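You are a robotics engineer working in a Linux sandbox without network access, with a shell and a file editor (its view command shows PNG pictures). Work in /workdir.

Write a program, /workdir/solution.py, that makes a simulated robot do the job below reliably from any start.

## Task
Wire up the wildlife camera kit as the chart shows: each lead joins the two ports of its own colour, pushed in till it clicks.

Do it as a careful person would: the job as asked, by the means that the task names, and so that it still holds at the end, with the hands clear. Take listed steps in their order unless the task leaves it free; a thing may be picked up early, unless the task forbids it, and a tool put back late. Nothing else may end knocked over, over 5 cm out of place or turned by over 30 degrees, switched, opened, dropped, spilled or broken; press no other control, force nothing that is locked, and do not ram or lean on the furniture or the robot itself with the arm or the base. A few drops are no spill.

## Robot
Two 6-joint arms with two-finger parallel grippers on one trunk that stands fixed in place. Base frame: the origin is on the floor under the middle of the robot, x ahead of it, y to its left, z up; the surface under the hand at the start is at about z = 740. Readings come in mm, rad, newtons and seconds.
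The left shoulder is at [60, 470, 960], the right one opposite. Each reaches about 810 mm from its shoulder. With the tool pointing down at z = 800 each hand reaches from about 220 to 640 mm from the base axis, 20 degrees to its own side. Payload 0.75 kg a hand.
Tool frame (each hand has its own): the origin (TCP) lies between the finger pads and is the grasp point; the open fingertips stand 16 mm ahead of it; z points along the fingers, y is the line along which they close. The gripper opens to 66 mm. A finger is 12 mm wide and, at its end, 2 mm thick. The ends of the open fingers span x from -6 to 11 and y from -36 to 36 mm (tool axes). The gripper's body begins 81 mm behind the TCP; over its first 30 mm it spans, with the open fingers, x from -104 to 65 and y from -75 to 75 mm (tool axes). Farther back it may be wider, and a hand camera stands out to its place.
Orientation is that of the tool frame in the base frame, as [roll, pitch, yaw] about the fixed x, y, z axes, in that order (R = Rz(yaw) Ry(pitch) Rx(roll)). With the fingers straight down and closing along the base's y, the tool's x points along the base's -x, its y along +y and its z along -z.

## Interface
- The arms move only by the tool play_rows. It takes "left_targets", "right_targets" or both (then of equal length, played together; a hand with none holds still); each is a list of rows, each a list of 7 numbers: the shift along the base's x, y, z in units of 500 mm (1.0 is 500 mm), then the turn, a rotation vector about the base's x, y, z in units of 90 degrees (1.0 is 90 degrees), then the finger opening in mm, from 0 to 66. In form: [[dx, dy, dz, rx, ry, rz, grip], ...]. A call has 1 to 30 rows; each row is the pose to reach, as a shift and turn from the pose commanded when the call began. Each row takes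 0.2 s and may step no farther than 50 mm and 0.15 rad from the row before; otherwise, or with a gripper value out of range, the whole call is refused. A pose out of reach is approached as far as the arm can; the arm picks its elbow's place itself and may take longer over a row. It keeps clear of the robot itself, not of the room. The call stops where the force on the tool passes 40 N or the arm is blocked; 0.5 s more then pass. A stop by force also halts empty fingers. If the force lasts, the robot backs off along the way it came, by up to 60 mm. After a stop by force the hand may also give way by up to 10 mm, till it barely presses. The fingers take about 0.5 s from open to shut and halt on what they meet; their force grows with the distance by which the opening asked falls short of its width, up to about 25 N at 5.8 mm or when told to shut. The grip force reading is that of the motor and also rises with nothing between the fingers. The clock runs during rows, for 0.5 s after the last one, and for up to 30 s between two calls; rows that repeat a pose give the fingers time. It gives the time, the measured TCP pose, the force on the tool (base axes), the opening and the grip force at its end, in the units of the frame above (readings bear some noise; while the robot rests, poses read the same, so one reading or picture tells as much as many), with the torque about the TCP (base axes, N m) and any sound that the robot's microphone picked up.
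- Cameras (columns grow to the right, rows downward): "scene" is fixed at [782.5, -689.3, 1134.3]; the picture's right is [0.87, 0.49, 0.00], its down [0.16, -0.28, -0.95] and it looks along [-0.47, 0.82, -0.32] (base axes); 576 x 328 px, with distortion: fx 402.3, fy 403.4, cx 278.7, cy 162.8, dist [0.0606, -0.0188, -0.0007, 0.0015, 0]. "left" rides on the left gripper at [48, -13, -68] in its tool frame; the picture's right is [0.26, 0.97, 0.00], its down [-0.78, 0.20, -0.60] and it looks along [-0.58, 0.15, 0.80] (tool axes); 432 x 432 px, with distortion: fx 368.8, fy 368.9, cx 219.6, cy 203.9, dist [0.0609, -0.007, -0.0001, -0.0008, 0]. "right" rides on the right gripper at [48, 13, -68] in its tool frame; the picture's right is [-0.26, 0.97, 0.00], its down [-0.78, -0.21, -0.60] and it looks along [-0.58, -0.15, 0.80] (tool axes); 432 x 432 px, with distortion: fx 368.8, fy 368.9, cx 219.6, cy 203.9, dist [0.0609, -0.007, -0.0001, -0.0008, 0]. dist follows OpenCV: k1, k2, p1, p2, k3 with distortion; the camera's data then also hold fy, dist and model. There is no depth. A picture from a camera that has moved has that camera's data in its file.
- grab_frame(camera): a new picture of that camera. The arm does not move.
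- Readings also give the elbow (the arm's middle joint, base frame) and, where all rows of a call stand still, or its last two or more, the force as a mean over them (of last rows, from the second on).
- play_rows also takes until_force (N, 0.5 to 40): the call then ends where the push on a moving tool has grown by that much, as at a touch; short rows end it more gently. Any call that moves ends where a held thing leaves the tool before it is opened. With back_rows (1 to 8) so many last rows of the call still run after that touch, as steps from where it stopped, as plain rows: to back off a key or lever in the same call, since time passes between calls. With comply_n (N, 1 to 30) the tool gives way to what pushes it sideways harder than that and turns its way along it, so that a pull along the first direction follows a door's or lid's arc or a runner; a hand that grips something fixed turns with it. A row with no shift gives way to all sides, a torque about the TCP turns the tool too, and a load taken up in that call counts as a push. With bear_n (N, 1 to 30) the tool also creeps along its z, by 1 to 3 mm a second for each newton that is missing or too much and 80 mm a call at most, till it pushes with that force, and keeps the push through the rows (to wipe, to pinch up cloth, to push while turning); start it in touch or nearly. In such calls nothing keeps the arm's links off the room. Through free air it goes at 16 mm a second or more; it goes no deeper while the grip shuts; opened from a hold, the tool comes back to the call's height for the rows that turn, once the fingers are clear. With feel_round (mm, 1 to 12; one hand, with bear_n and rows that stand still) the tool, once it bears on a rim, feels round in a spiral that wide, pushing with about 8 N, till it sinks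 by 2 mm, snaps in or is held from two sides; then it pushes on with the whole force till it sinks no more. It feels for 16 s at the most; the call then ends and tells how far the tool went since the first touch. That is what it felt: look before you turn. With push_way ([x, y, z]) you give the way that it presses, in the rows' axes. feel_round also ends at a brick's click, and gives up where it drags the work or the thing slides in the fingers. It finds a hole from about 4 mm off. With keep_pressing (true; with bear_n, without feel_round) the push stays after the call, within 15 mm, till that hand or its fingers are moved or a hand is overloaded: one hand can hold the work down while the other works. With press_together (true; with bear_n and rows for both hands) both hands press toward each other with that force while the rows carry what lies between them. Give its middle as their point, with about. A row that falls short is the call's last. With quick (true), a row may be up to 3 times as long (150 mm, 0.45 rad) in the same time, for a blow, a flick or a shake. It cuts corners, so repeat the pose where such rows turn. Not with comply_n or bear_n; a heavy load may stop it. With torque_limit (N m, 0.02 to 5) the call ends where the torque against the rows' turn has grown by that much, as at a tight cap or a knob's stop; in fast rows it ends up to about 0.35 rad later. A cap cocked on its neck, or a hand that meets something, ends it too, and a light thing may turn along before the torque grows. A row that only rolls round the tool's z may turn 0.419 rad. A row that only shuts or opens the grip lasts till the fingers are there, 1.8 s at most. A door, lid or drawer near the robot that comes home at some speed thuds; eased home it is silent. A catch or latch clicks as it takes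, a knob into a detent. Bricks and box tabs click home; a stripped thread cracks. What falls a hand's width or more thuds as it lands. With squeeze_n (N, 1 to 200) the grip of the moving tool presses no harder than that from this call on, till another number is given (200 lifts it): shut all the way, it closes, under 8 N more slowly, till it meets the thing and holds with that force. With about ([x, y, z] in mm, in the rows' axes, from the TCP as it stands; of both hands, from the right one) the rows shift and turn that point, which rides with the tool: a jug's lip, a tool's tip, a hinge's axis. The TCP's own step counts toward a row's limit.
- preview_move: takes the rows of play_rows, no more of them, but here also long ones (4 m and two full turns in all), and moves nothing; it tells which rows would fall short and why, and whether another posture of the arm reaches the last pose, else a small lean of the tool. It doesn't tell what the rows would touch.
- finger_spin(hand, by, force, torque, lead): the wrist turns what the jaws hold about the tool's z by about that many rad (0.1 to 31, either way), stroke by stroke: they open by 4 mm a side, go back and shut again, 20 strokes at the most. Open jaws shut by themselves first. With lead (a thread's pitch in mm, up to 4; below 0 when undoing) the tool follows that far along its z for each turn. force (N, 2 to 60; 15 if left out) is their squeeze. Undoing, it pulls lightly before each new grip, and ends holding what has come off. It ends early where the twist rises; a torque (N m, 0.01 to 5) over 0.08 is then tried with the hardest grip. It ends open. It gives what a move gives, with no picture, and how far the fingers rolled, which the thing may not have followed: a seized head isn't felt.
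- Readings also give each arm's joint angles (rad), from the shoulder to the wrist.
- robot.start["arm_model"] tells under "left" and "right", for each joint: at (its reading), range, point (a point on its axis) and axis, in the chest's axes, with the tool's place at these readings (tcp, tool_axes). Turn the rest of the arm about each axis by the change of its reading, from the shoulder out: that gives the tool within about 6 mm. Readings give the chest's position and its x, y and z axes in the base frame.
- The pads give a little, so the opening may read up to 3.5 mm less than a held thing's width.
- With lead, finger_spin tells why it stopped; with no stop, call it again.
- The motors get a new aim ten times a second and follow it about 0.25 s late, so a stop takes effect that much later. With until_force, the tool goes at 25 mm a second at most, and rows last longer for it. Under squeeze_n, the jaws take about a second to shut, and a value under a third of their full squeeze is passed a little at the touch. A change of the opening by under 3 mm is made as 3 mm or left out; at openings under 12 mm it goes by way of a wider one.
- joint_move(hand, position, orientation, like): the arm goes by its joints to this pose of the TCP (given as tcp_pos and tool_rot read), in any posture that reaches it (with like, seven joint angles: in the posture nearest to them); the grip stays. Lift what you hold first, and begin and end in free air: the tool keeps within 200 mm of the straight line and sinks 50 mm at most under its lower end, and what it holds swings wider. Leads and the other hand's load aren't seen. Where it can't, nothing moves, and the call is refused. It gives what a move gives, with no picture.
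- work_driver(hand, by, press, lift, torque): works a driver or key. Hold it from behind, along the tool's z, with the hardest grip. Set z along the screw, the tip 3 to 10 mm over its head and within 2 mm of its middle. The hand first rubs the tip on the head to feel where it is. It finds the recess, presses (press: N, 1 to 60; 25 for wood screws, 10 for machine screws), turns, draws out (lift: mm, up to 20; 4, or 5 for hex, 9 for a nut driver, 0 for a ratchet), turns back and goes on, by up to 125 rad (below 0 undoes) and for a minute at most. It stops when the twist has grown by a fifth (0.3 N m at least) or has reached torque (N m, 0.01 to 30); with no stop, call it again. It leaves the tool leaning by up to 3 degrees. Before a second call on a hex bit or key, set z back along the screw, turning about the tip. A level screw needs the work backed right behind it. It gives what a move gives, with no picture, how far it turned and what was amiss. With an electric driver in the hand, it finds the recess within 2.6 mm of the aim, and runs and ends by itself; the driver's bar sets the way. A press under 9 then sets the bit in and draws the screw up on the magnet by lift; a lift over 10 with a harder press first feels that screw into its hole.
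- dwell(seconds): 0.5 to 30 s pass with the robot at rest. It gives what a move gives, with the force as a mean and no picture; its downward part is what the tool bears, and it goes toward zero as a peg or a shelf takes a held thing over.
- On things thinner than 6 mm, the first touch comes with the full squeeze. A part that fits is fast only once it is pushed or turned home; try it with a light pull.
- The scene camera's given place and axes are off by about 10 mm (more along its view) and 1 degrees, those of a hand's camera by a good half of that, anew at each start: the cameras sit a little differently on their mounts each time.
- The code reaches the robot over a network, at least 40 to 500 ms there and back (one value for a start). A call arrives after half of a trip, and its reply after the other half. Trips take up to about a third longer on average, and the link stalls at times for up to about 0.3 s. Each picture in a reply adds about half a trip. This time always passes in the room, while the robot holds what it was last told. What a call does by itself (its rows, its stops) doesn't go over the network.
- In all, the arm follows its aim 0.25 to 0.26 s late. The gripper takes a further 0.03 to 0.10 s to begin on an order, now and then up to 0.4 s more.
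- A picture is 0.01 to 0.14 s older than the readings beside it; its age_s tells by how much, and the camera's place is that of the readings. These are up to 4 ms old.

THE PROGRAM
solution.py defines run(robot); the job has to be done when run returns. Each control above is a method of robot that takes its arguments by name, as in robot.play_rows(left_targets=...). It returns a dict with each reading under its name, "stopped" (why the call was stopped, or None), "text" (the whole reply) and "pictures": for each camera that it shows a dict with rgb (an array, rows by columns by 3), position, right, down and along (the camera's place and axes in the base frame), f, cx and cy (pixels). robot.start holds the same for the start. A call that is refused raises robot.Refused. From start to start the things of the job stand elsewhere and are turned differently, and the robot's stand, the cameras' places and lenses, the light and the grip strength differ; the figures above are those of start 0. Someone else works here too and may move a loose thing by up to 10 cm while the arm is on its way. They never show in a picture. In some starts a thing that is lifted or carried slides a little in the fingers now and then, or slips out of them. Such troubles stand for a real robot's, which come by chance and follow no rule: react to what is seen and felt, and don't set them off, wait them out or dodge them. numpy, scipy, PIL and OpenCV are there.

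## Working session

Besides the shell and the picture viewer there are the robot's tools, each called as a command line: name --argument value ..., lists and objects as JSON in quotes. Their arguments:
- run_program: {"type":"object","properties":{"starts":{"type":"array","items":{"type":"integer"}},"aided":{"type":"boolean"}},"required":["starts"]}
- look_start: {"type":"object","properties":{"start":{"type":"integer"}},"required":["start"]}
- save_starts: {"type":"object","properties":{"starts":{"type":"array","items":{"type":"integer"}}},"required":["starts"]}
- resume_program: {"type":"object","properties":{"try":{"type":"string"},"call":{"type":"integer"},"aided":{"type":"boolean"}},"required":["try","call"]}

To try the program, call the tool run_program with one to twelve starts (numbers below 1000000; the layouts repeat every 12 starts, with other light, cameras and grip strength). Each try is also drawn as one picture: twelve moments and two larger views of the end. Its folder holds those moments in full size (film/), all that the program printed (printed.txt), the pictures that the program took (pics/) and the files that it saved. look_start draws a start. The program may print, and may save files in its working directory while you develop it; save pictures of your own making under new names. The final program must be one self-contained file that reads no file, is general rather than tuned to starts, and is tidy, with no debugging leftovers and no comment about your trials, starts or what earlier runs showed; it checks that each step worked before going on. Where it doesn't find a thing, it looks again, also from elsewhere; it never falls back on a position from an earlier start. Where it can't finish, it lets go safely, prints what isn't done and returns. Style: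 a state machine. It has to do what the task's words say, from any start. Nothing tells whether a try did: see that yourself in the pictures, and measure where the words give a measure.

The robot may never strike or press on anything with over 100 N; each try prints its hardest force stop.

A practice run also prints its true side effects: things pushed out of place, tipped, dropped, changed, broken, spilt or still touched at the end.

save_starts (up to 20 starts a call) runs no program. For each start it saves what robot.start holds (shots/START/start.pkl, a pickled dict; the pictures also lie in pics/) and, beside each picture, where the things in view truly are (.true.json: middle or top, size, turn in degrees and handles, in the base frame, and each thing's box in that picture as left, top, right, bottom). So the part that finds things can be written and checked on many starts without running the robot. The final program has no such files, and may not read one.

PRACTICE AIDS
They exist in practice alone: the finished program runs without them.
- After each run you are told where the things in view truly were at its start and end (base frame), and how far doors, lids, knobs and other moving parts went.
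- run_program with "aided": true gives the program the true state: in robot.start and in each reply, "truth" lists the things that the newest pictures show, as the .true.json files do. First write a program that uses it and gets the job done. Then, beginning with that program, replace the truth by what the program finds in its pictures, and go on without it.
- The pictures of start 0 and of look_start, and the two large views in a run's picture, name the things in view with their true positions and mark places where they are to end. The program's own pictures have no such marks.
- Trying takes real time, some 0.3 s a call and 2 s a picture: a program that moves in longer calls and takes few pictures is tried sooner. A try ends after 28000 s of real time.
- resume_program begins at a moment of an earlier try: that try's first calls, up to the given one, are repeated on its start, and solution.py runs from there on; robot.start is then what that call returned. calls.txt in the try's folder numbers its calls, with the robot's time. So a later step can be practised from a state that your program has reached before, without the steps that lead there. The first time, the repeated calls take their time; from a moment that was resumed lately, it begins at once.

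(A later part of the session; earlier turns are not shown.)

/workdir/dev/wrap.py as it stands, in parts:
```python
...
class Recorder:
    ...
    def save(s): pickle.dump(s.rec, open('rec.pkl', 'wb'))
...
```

View /tmp/a.png

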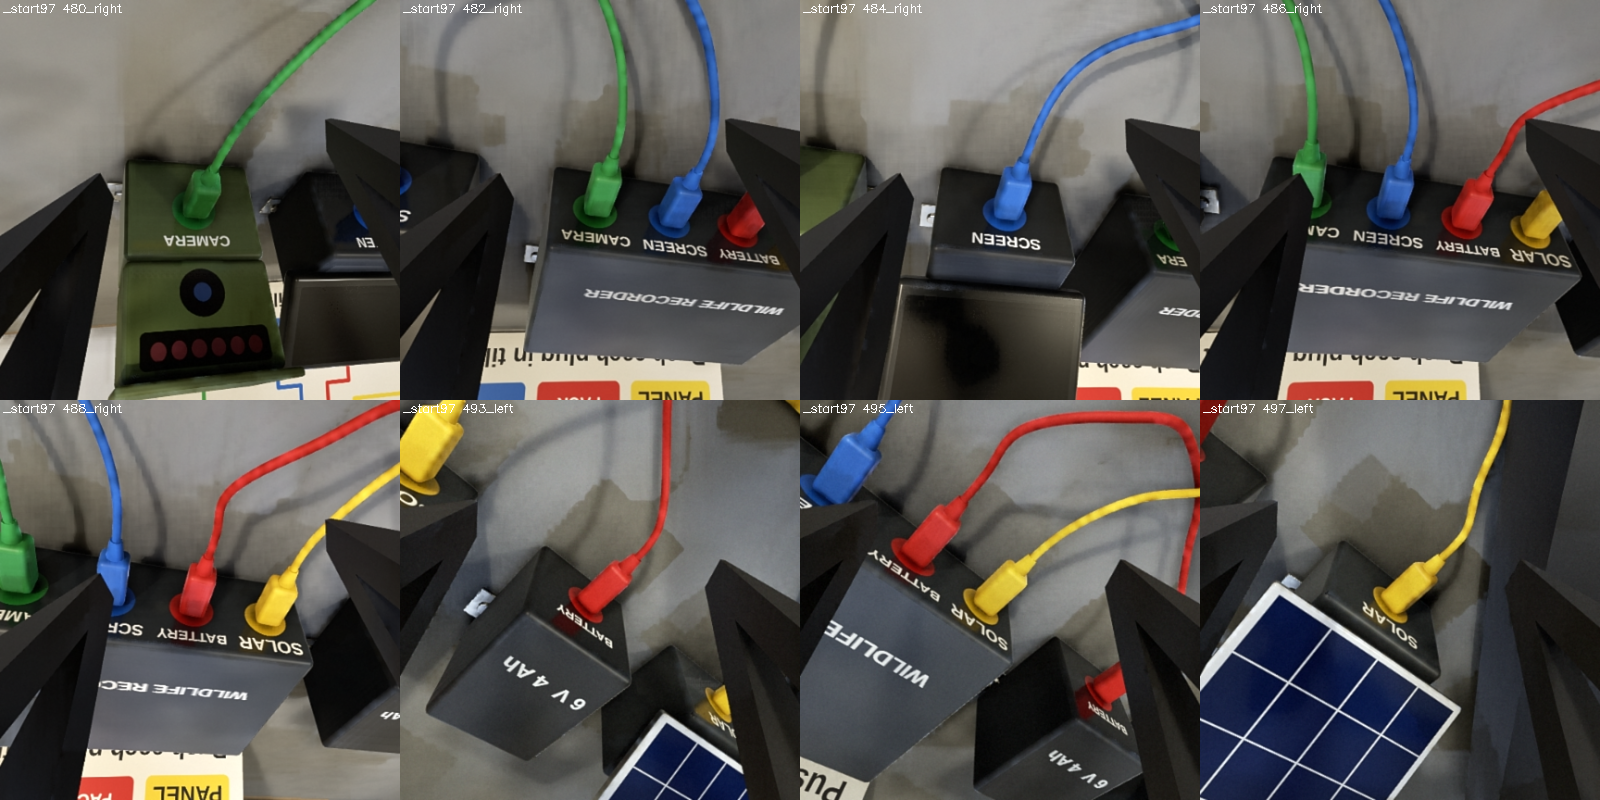

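run_program --starts '[132,133,134,135,136,137,138,139,140,141,142,143]'

```text
start 132: the program ran to its end; ended at 844 s after 480 calls; force stops 0; side effects: none; picture: runs/054_start132/film.png
truly, at the start (base frame, mm): blue lead middle [337.0, -89.0, 744.0]; blue plug middle [224.0, 20.0, 747.0], turned -47.0 degrees; blue plug middle [450.0, -197.0, 747.0], turned -44.0 degrees; yellow lead middle [371.0, -44.0, 743.0]; yellow plug middle [228.0, 116.0, 747.0], turned -55.0 degrees; yellow plug middle [515.0, -204.0, 747.0], turned -48.0 degrees; red lead middle [365.0, 113.0, 744.0]; red plug middle [258.0, 239.0, 747.0], turned -53.0 degrees; red plug middle [474.0, -10.0, 747.0], turned -56.0 degrees; green lead middle [497.0, 3.0, 743.0]; green plug middle [363.0, 161.0, 747.0], turned -58.0 degrees; green plug middle [638.0, -149.0, 747.0], turned -50.0 degrees; wiring chart middle [641.0, 300.0, 873.0], turned -34.0 degrees
truly, at the end (base frame, mm): blue lead middle [451.0, -43.0, 765.0]; blue plug middle [452.0, 66.0, 776.0], turned 126.0 degrees; blue plug middle [563.0, -45.0, 776.0], turned 138.0 degrees; yellow lead middle [246.0, 140.0, 757.0]; yellow plug middle [230.0, 300.0, 776.0], turned 135.0 degrees; yellow plug middle [393.0, 137.0, 776.0], turned -43.0 degrees; red lead middle [309.0, 98.0, 762.0]; red plug middle [317.0, 211.0, 776.0], turned -43.0 degrees; red plug middle [425.0, 104.0, 776.0], turned 135.0 degrees; green lead middle [505.0, -119.0, 758.0]; green plug middle [484.0, 33.0, 776.0], turned -149.0 degrees; green plug middle [651.0, -134.0, 776.0], turned 53.0 degrees

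start 133: the program ran to its end; ended at 980 s after 470 calls; force stops 0; side effects: none; picture: runs/054_start133/film.png
truly, at the start (base frame, mm): blue lead middle [355.0, -93.0, 744.0]; blue plug middle [466.0, -203.0, 747.0], turned -45.0 degrees; yellow lead middle [438.0, -96.0, 743.0]; yellow plug middle [285.0, 55.0, 747.0], turned -51.0 degrees; yellow plug middle [591.0, -247.0, 747.0], turned -45.0 degrees; red lead middle [391.0, 5.0, 744.0]; red plug middle [275.0, 123.0, 747.0], turned -44.0 degrees; red plug middle [507.0, -112.0, 747.0], turned -49.0 degrees; green lead middle [415.0, 66.0, 743.0]; green plug middle [262.0, 204.0, 747.0], turned -49.0 degrees; green plug middle [569.0, -73.0, 747.0], turned -46.0 degrees
truly, at the end (base frame, mm): blue lead middle [451.0, -43.0, 766.0]; blue plug middle [452.0, 66.0, 776.0], turned 140.0 degrees; blue plug middle [563.0, -45.0, 776.0], turned -132.0 degrees; yellow lead middle [244.0, 141.0, 757.0]; yellow plug middle [230.0, 300.0, 776.0], turned 135.0 degrees; yellow plug middle [393.0, 137.0, 776.0], turned -44.0 degrees; red lead middle [308.0, 98.0, 763.0]; red plug middle [317.0, 211.0, 776.0], turned 135.0 degrees; red plug middle [425.0, 104.0, 776.0], turned -27.0 degrees; green lead middle [502.0, -117.0, 757.0]; green plug middle [484.0, 33.0, 776.0], turned 68.0 degrees; green plug middle [651.0, -134.0, 776.0], turned 155.0 degrees

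start 134: the program ran to its end; ended at 723 s after 465 calls; force stops 0; side effects: none; picture: runs/054_start134/film.png
truly, at the start (base frame, mm): blue lead middle [361.0, -27.0, 744.0]; blue plug middle [250.0, 84.0, 747.0], turned -49.0 degrees; blue plug middle [472.0, -138.0, 747.0], turned -45.0 degrees; yellow lead middle [317.0, 149.0, 743.0]; yellow plug middle [211.0, 333.0, 747.0], turned -66.0 degrees; yellow plug middle [424.0, -36.0, 747.0], turned -65.0 degrees; red lead middle [349.0, 106.0, 746.0]; red plug middle [218.0, 206.0, 747.0], turned -83.0 degrees; red plug middle [483.0, 9.0, 747.0], turned -49.0 degrees; green lead middle [389.0, 92.0, 743.0]; green plug middle [254.0, 240.0, 748.0], turned -33.0 degrees; green plug middle [515.0, -66.0, 747.0], turned -53.0 degrees
truly, at the end (base frame, mm): blue lead middle [451.0, 28.0, 765.0]; blue plug middle [452.0, 137.0, 776.0], turned 133.0 degrees; blue plug middle [563.0, 26.0, 776.0], turned 162.0 degrees; yellow lead middle [246.0, 213.0, 760.0]; yellow plug middle [229.0, 371.0, 776.0], turned -45.0 degrees; yellow plug middle [393.0, 208.0, 776.0], turned -45.0 degrees; red lead middle [318.0, 163.0, 762.0]; red plug middle [318.0, 283.0, 776.0], turned -43.0 degrees; red plug middle [426.0, 175.0, 776.0], turned -47.0 degrees; green lead middle [503.0, -46.0, 757.0]; green plug middle [485.0, 105.0, 776.0], turned -31.0 degrees; green plug middle [652.0, -62.0, 776.0], turned -119.0 degrees
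Setback in take_up: there is no room to grasp the yellow plug

start 135: the program ran to its end; ended at 848 s after 527 calls; force stops 0; side effects: none; picture: runs/054_start135/film.png
truly, at the start (base frame, mm): blue lead middle [309.0, 36.0, 744.0]; blue plug middle [424.0, 142.0, 747.0], turned -141.0 degrees; yellow lead middle [465.0, 12.0, 744.0]; yellow plug middle [596.0, 182.0, 747.0], turned -134.0 degrees; yellow plug middle [337.0, -160.0, 748.0], turned -129.0 degrees; red lead middle [332.0, -45.0, 744.0]; red plug middle [456.0, 64.0, 747.0], turned -137.0 degrees; green lead middle [382.0, -88.0, 743.0]; green plug middle [529.0, 55.0, 747.0], turned -139.0 degrees; green plug middle [231.0, -227.0, 747.0], turned -138.0 degrees
truly, at the end (base frame, mm): blue lead middle [310.0, -98.0, 766.0]; blue plug middle [420.0, -99.0, 776.0], turned 76.0 degrees; blue plug middle [309.0, -210.0, 776.0], turned 45.0 degrees; yellow lead middle [510.0, 121.0, 760.0]; yellow plug middle [654.0, 124.0, 776.0], turned 43.0 degrees; yellow plug middle [491.0, -40.0, 776.0], turned 52.0 degrees; red lead middle [452.0, 42.0, 758.0]; red plug middle [566.0, 35.0, 776.0], turned 44.0 degrees; red plug middle [457.0, -71.0, 776.0], turned 55.0 degrees; green lead middle [239.0, -146.0, 757.0]; green plug middle [387.0, -131.0, 776.0], turned 43.0 degrees; green plug middle [220.0, -298.0, 776.0], turned 45.0 degrees; wiring chart middle [608.0, -397.0, 873.0], turned -141.0 degrees

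start 136: the program ran to its end; ended at 783 s after 499 calls; force stops 0; side effects: none; picture: runs/054_start136/film.png
truly, at the start (base frame, mm): blue lead middle [276.0, -60.0, 744.0]; blue plug middle [279.0, 97.0, 747.0], turned -95.0 degrees; blue plug middle [272.0, -217.0, 747.0], turned -91.0 degrees; yellow lead middle [388.0, 69.0, 744.0]; yellow plug middle [342.0, 279.0, 747.0], turned -110.0 degrees; yellow plug middle [439.0, -139.0, 748.0], turned -73.0 degrees; red lead middle [372.0, -124.0, 744.0]; red plug middle [370.0, 41.0, 747.0], turned -88.0 degrees; red plug middle [374.0, -289.0, 747.0], turned -93.0 degrees; green lead middle [414.0, -73.0, 743.0]; green plug middle [404.0, 132.0, 747.0], turned -85.0 degrees; green plug middle [415.0, -279.0, 747.0], turned -94.0 degrees
truly, at the end (base frame, mm): blue lead middle [388.0, -149.0, 766.0]; blue plug middle [467.0, -73.0, 776.0], turned 93.0 degrees; blue plug middle [466.0, -230.0, 776.0], turned -93.0 degrees; yellow lead middle [372.0, 131.0, 757.0]; yellow plug middle [475.0, 250.0, 776.0], turned -88.0 degrees; yellow plug middle [475.0, 19.0, 776.0], turned 92.0 degrees; red lead middle [387.0, 52.0, 766.0]; red plug middle [475.0, 125.0, 776.0], turned 89.0 degrees; red plug middle [474.0, -27.0, 776.0], turned 89.0 degrees; green lead middle [373.0, -238.0, 757.0]; green plug middle [467.0, -119.0, 776.0], turned 96.0 degrees; green plug middle [467.0, -355.0, 776.0], turned -94.0 degrees

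start 137: the program ran to its end; ended at 617 s after 465 calls; force stops 0; side effects: none; picture: runs/054_start137/film.png
truly, at the start (base frame, mm): blue lead middle [260.0, -36.0, 744.0]; blue plug middle [260.0, 121.0, 747.0], turned -93.0 degrees; blue plug middle [260.0, -193.0, 747.0], turned -90.0 degrees; yellow lead middle [305.0, 30.0, 743.0]; yellow plug middle [269.0, 242.0, 747.0], turned -87.0 degrees; yellow plug middle [341.0, -182.0, 747.0], turned -80.0 degrees; red lead middle [377.0, -50.0, 744.0]; red plug middle [377.0, 115.0, 747.0], turned -89.0 degrees; red plug middle [377.0, -215.0, 747.0], turned -94.0 degrees; green lead middle [429.0, -28.0, 743.0]; green plug middle [415.0, 178.0, 747.0], turned -93.0 degrees; green plug middle [443.0, -235.0, 747.0], turned -90.0 degrees; wiring chart middle [768.0, -63.0, 873.0], turned -103.0 degrees
truly, at the end (base frame, mm): blue lead middle [388.0, -149.0, 766.0]; blue plug middle [467.0, -73.0, 776.0], turned 97.0 degrees; blue plug middle [467.0, -230.0, 776.0], turned -94.0 degrees; yellow lead middle [372.0, 132.0, 758.0]; yellow plug middle [475.0, 250.0, 776.0], turned -89.0 degrees; yellow plug middle [475.0, 19.0, 776.0], turned 89.0 degrees; red lead middle [387.0, 51.0, 762.0]; red plug middle [474.0, 125.0, 776.0], turned -88.0 degrees; red plug middle [474.0, -27.0, 776.0], turned -94.0 degrees; green lead middle [373.0, -238.0, 757.0]; green plug middle [467.0, -119.0, 776.0], turned 85.0 degrees; green plug middle [466.0, -355.0, 776.0], turned 97.0 degrees

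start 138: the program ran to its end; ended at 644 s after 474 calls; force stops 0; side effects: none; picture: runs/054_start138/film.png
truly, at the start (base frame, mm): blue lead middle [272.0, -62.0, 744.0]; blue plug middle [269.0, -219.0, 747.0], turned -91.0 degrees; yellow lead middle [302.0, 116.0, 743.0]; yellow plug middle [278.0, 330.0, 747.0], turned -90.0 degrees; yellow plug middle [327.0, -97.0, 747.0], turned -84.0 degrees; red lead middle [450.0, 54.0, 744.0]; red plug middle [450.0, 219.0, 747.0], turned -89.0 degrees; red plug middle [449.0, -111.0, 747.0], turned -93.0 degrees; green lead middle [402.0, 38.0, 743.0]; green plug middle [407.0, 245.0, 747.0], turned -98.0 degrees; green plug middle [397.0, -169.0, 747.0], turned -95.0 degrees
truly, at the end (base frame, mm): blue lead middle [388.0, -50.0, 766.0]; blue plug middle [467.0, 27.0, 776.0], turned -114.0 degrees; blue plug middle [467.0, -130.0, 776.0], turned -124.0 degrees; yellow lead middle [372.0, 232.0, 758.0]; yellow plug middle [475.0, 350.0, 776.0], turned -89.0 degrees; yellow plug middle [475.0, 119.0, 776.0], turned 90.0 degrees; red lead middle [389.0, 151.0, 762.0]; red plug middle [475.0, 225.0, 776.0], turned -88.0 degrees; red plug middle [475.0, 73.0, 776.0], turned 93.0 degrees; green lead middle [373.0, -138.0, 757.0]; green plug middle [467.0, -19.0, 776.0], turned 90.0 degrees; green plug middle [467.0, -255.0, 776.0], turned 121.0 degrees

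start 139: the program ran to its end; ended at 747 s after 471 calls; force stops 0; side effects: none; picture: runs/054_start139/film.png
truly, at the start (base frame, mm): blue lead middle [318.0, -77.0, 744.0]; blue plug middle [204.0, 31.0, 747.0], turned -47.0 degrees; blue plug middle [432.0, -185.0, 747.0], turned -43.0 degrees; yellow lead middle [373.0, -76.0, 743.0]; yellow plug middle [227.0, 81.0, 747.0], turned -53.0 degrees; yellow plug middle [520.0, -233.0, 747.0], turned -47.0 degrees; red lead middle [361.0, 8.0, 744.0]; red plug middle [241.0, 121.0, 747.0], turned -38.0 degrees; red plug middle [476.0, -110.0, 747.0], turned -47.0 degrees; green lead middle [435.0, -14.0, 743.0]; green plug middle [316.0, 157.0, 747.0], turned 125.0 degrees; green plug middle [550.0, -187.0, 747.0], turned 109.0 degrees
truly, at the end (base frame, mm): blue lead middle [450.0, -43.0, 765.0]; blue plug middle [451.0, 66.0, 776.0], turned 75.0 degrees; blue plug middle [562.0, -46.0, 776.0], turned 146.0 degrees; yellow lead middle [245.0, 139.0, 757.0]; yellow plug middle [229.0, 300.0, 776.0], turned 135.0 degrees; yellow plug middle [393.0, 136.0, 776.0], turned -45.0 degrees; red lead middle [308.0, 99.0, 763.0]; red plug middle [318.0, 212.0, 776.0], turned 135.0 degrees; red plug middle [426.0, 105.0, 776.0], turned -46.0 degrees; green lead middle [504.0, -118.0, 756.0]; green plug middle [484.0, 33.0, 775.0], turned 121.0 degrees; green plug middle [652.0, -133.0, 776.0], turned 139.0 degrees; wiring chart middle [613.0, 373.0, 873.0], turned -40.0 degrees

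start 140: the program ran to its end; ended at 928 s after 500 calls; force stops 0; side effects: none; picture: runs/054_start140/film.png
truly, at the start (base frame, mm): blue lead middle [377.0, -103.0, 744.0]; blue plug middle [260.0, 2.0, 747.0], turned -45.0 degrees; blue plug middle [494.0, -207.0, 747.0], turned -42.0 degrees; yellow lead middle [404.0, -65.0, 743.0]; yellow plug middle [255.0, 90.0, 747.0], turned -53.0 degrees; yellow plug middle [553.0, -220.0, 747.0], turned -47.0 degrees; red lead middle [378.0, 20.0, 744.0]; red plug middle [261.0, 137.0, 747.0], turned -44.0 degrees; red plug middle [494.0, -97.0, 747.0], turned -48.0 degrees; green lead middle [367.0, 95.0, 743.0]; green plug middle [207.0, 226.0, 747.0], turned -46.0 degrees; green plug middle [527.0, -36.0, 747.0], turned -43.0 degrees; wiring chart middle [776.0, 289.0, 873.0], turned -40.0 degrees
truly, at the end (base frame, mm): blue lead middle [486.0, -78.0, 766.0]; blue plug middle [488.0, 31.0, 776.0], turned -151.0 degrees; blue plug middle [599.0, -80.0, 776.0], turned 136.0 degrees; yellow lead middle [278.0, 107.0, 758.0]; yellow plug middle [265.0, 265.0, 776.0], turned -43.0 degrees; yellow plug middle [428.0, 102.0, 776.0], turned -45.0 degrees; red lead middle [343.0, 63.0, 764.0]; red plug middle [353.0, 176.0, 776.0], turned 135.0 degrees; red plug middle [460.0, 68.0, 776.0], turned -47.0 degrees; green lead middle [538.0, -152.0, 757.0]; green plug middle [520.0, -1.0, 776.0], turned -88.0 degrees; green plug middle [687.0, -168.0, 776.0], turned 137.0 degrees

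start 141: the program ran to its end; ended at 706 s after 447 calls; force stops 0; side effects: none; picture: runs/054_start141/film.png
truly, at the start (base frame, mm): blue lead middle [267.0, 36.0, 744.0]; blue plug middle [266.0, 193.0, 747.0], turned -93.0 degrees; blue plug middle [269.0, -121.0, 747.0], turned -89.0 degrees; yellow lead middle [319.0, -125.0, 743.0]; yellow plug middle [309.0, 90.0, 747.0], turned -94.0 degrees; yellow plug middle [329.0, -340.0, 747.0], turned -88.0 degrees; red lead middle [391.0, 70.0, 744.0]; red plug middle [401.0, 235.0, 747.0], turned -92.0 degrees; red plug middle [381.0, -95.0, 747.0], turned -97.0 degrees; green lead middle [432.0, -174.0, 743.0]; green plug middle [443.0, 32.0, 747.0], turned -100.0 degrees; green plug middle [421.0, -381.0, 747.0], turned -97.0 degrees
truly, at the end (base frame, mm): blue lead middle [389.0, -149.0, 765.0]; blue plug middle [467.0, -73.0, 776.0], turned 88.0 degrees; blue plug middle [467.0, -230.0, 776.0], turned -93.0 degrees; yellow lead middle [372.0, 132.0, 757.0]; yellow plug middle [475.0, 250.0, 776.0], turned -88.0 degrees; yellow plug middle [475.0, 19.0, 776.0], turned 98.0 degrees; red lead middle [388.0, 51.0, 762.0]; red plug middle [475.0, 125.0, 776.0], turned -86.0 degrees; red plug middle [475.0, -27.0, 776.0], turned -92.0 degrees; green lead middle [373.0, -239.0, 757.0]; green plug middle [467.0, -119.0, 776.0], turned 88.0 degrees; green plug middle [465.0, -355.0, 776.0], turned 85.0 degrees

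start 142: the program ran to its end; ended at 859 s after 524 calls; force stops 0; side effects: none; picture: runs/054_start142/film.png
truly, at the start (base frame, mm): blue lead middle [387.0, -132.0, 744.0]; blue plug middle [268.0, -30.0, 747.0], turned -44.0 degrees; blue plug middle [505.0, -235.0, 747.0], turned -41.0 degrees; yellow lead middle [307.0, 87.0, 743.0]; yellow plug middle [201.0, 268.0, 747.0], turned -63.0 degrees; yellow plug middle [407.0, -99.0, 747.0], turned -66.0 degrees; red lead middle [347.0, 51.0, 745.0]; red plug middle [228.0, 165.0, 747.0], turned -65.0 degrees; red plug middle [455.0, -72.0, 747.0], turned -17.0 degrees; green lead middle [436.0, 12.0, 743.0]; green plug middle [313.0, 179.0, 747.0], turned -60.0 degrees; green plug middle [559.0, -154.0, 747.0], turned -57.0 degrees
truly, at the end (base frame, mm): blue lead middle [451.0, -44.0, 765.0]; blue plug middle [452.0, 66.0, 776.0], turned 84.0 degrees; blue plug middle [563.0, -45.0, 775.0], turned 153.0 degrees; yellow lead middle [245.0, 140.0, 758.0]; yellow plug middle [229.0, 300.0, 776.0], turned 135.0 degrees; yellow plug middle [393.0, 137.0, 776.0], turned -45.0 degrees; red lead middle [315.0, 120.0, 763.0]; red plug middle [318.0, 212.0, 776.0], turned 135.0 degrees; red plug middle [425.0, 104.0, 776.0], turned 152.0 degrees; green lead middle [505.0, -117.0, 756.0]; green plug middle [485.0, 34.0, 776.0], turned 133.0 degrees; green plug middle [652.0, -133.0, 776.0], turned -135.0 degrees

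start 143: the program ran to its end; ended at 701 s after 488 calls; force stops 0; side effects: none; picture: runs/054_start143/film.png
truly, at the start (base frame, mm): blue lead middle [247.0, -131.0, 744.0]; blue plug middle [253.0, 26.0, 747.0], turned -96.0 degrees; blue plug middle [241.0, -288.0, 747.0], turned -92.0 degrees; yellow lead middle [281.0, -50.0, 743.0]; yellow plug middle [276.0, 165.0, 747.0], turned -95.0 degrees; yellow plug middle [286.0, -265.0, 747.0], turned -89.0 degrees; red lead middle [325.0, -269.0, 744.0]; red plug middle [323.0, -104.0, 747.0], turned -88.0 degrees; red plug middle [327.0, -434.0, 747.0], turned -93.0 degrees; green lead middle [404.0, -153.0, 743.0]; green plug middle [405.0, 53.0, 747.0], turned -97.0 degrees; green plug middle [404.0, -361.0, 747.0], turned -94.0 degrees; wiring chart middle [749.0, -61.0, 873.0], turned -75.0 degrees
truly, at the end (base frame, mm): blue lead middle [338.0, -249.0, 768.0]; blue plug middle [417.0, -173.0, 776.0], turned 82.0 degrees; blue plug middle [417.0, -330.0, 776.0], turned -106.0 degrees; yellow lead middle [321.0, 32.0, 758.0]; yellow plug middle [424.0, 150.0, 776.0], turned -88.0 degrees; yellow plug middle [424.0, -81.0, 776.0], turned -91.0 degrees; red lead middle [338.0, -49.0, 763.0]; red plug middle [425.0, 25.0, 776.0], turned -89.0 degrees; red plug middle [424.0, -127.0, 776.0], turned -91.0 degrees; green lead middle [321.0, -338.0, 760.0]; green plug middle [417.0, -219.0, 776.0], turned -90.0 degrees; green plug middle [417.0, -455.0, 776.0], turned -90.0 degrees
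```

```bash
cd /workdir; cmp solution.py runs/054_start143/solution.py && echo same; grep -H "" runs/054*/printed.txt; python3 - <<'E'
from PIL import Image,ImageDraw
import glob
W=Image.new('RGB',(4*432,3*246))
for k,d in enumerate(sorted(glob.glob('runs/054_start1*'))):
    im=Image.open(sorted(glob.glob(d+'/film/*'))[-1]).convert('RGB').resize((432,246),Image.LANCZOS)
    ImageDraw.Draw(im).text((3,3),d[-3:],fill=(255,0,255)); W.paste(im,((k%4)*432,(k//4)*246))
W.save('/tmp/ends2.png')
E
```

```text
same
runs/054_start134/printed.txt:Setback in take_up: there is no room to grasp the yellow plug
```

View /tmp/ends2.png

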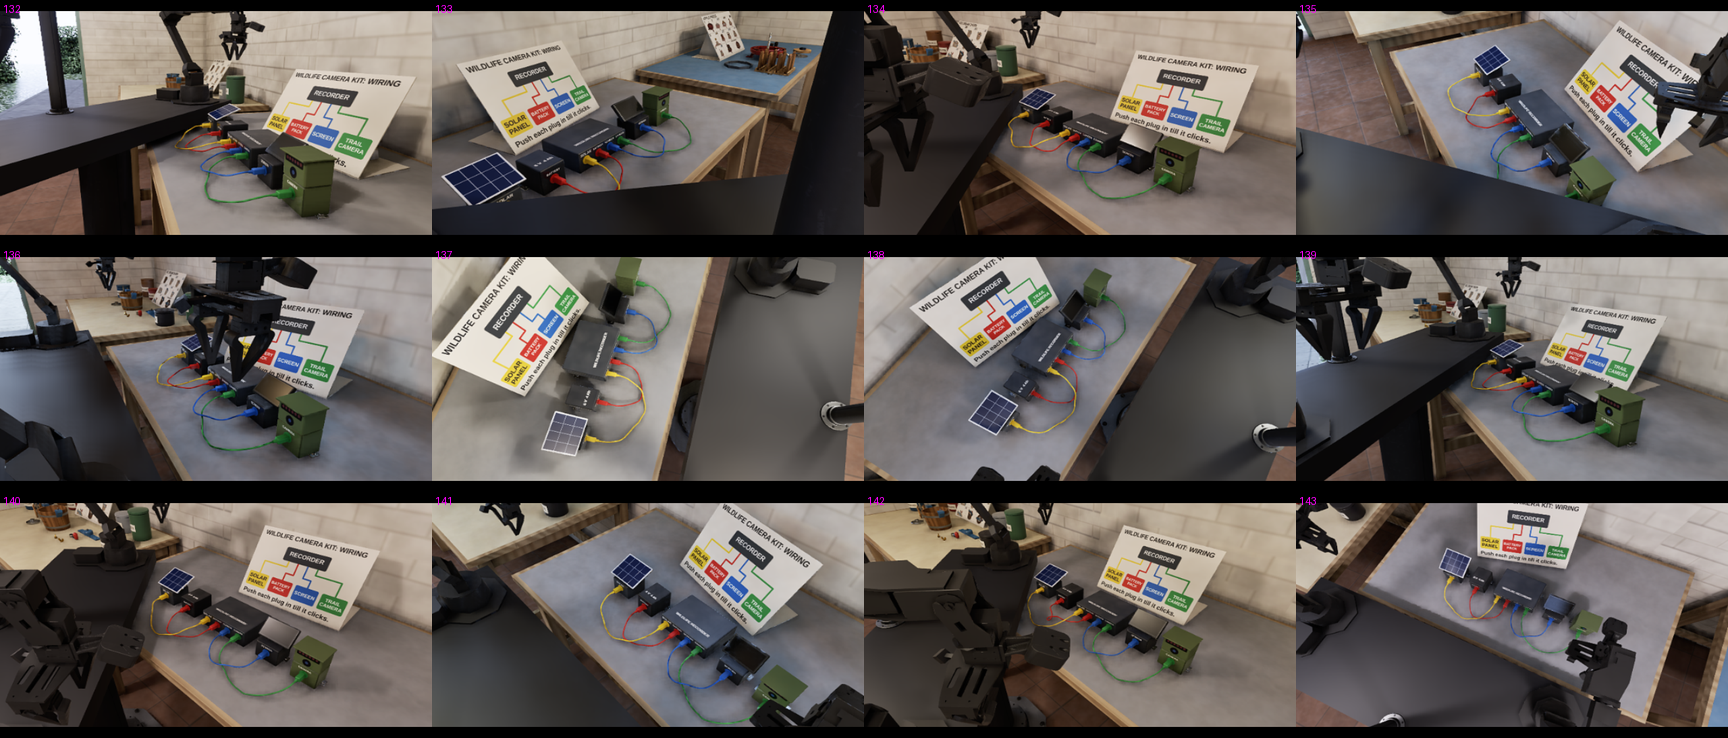

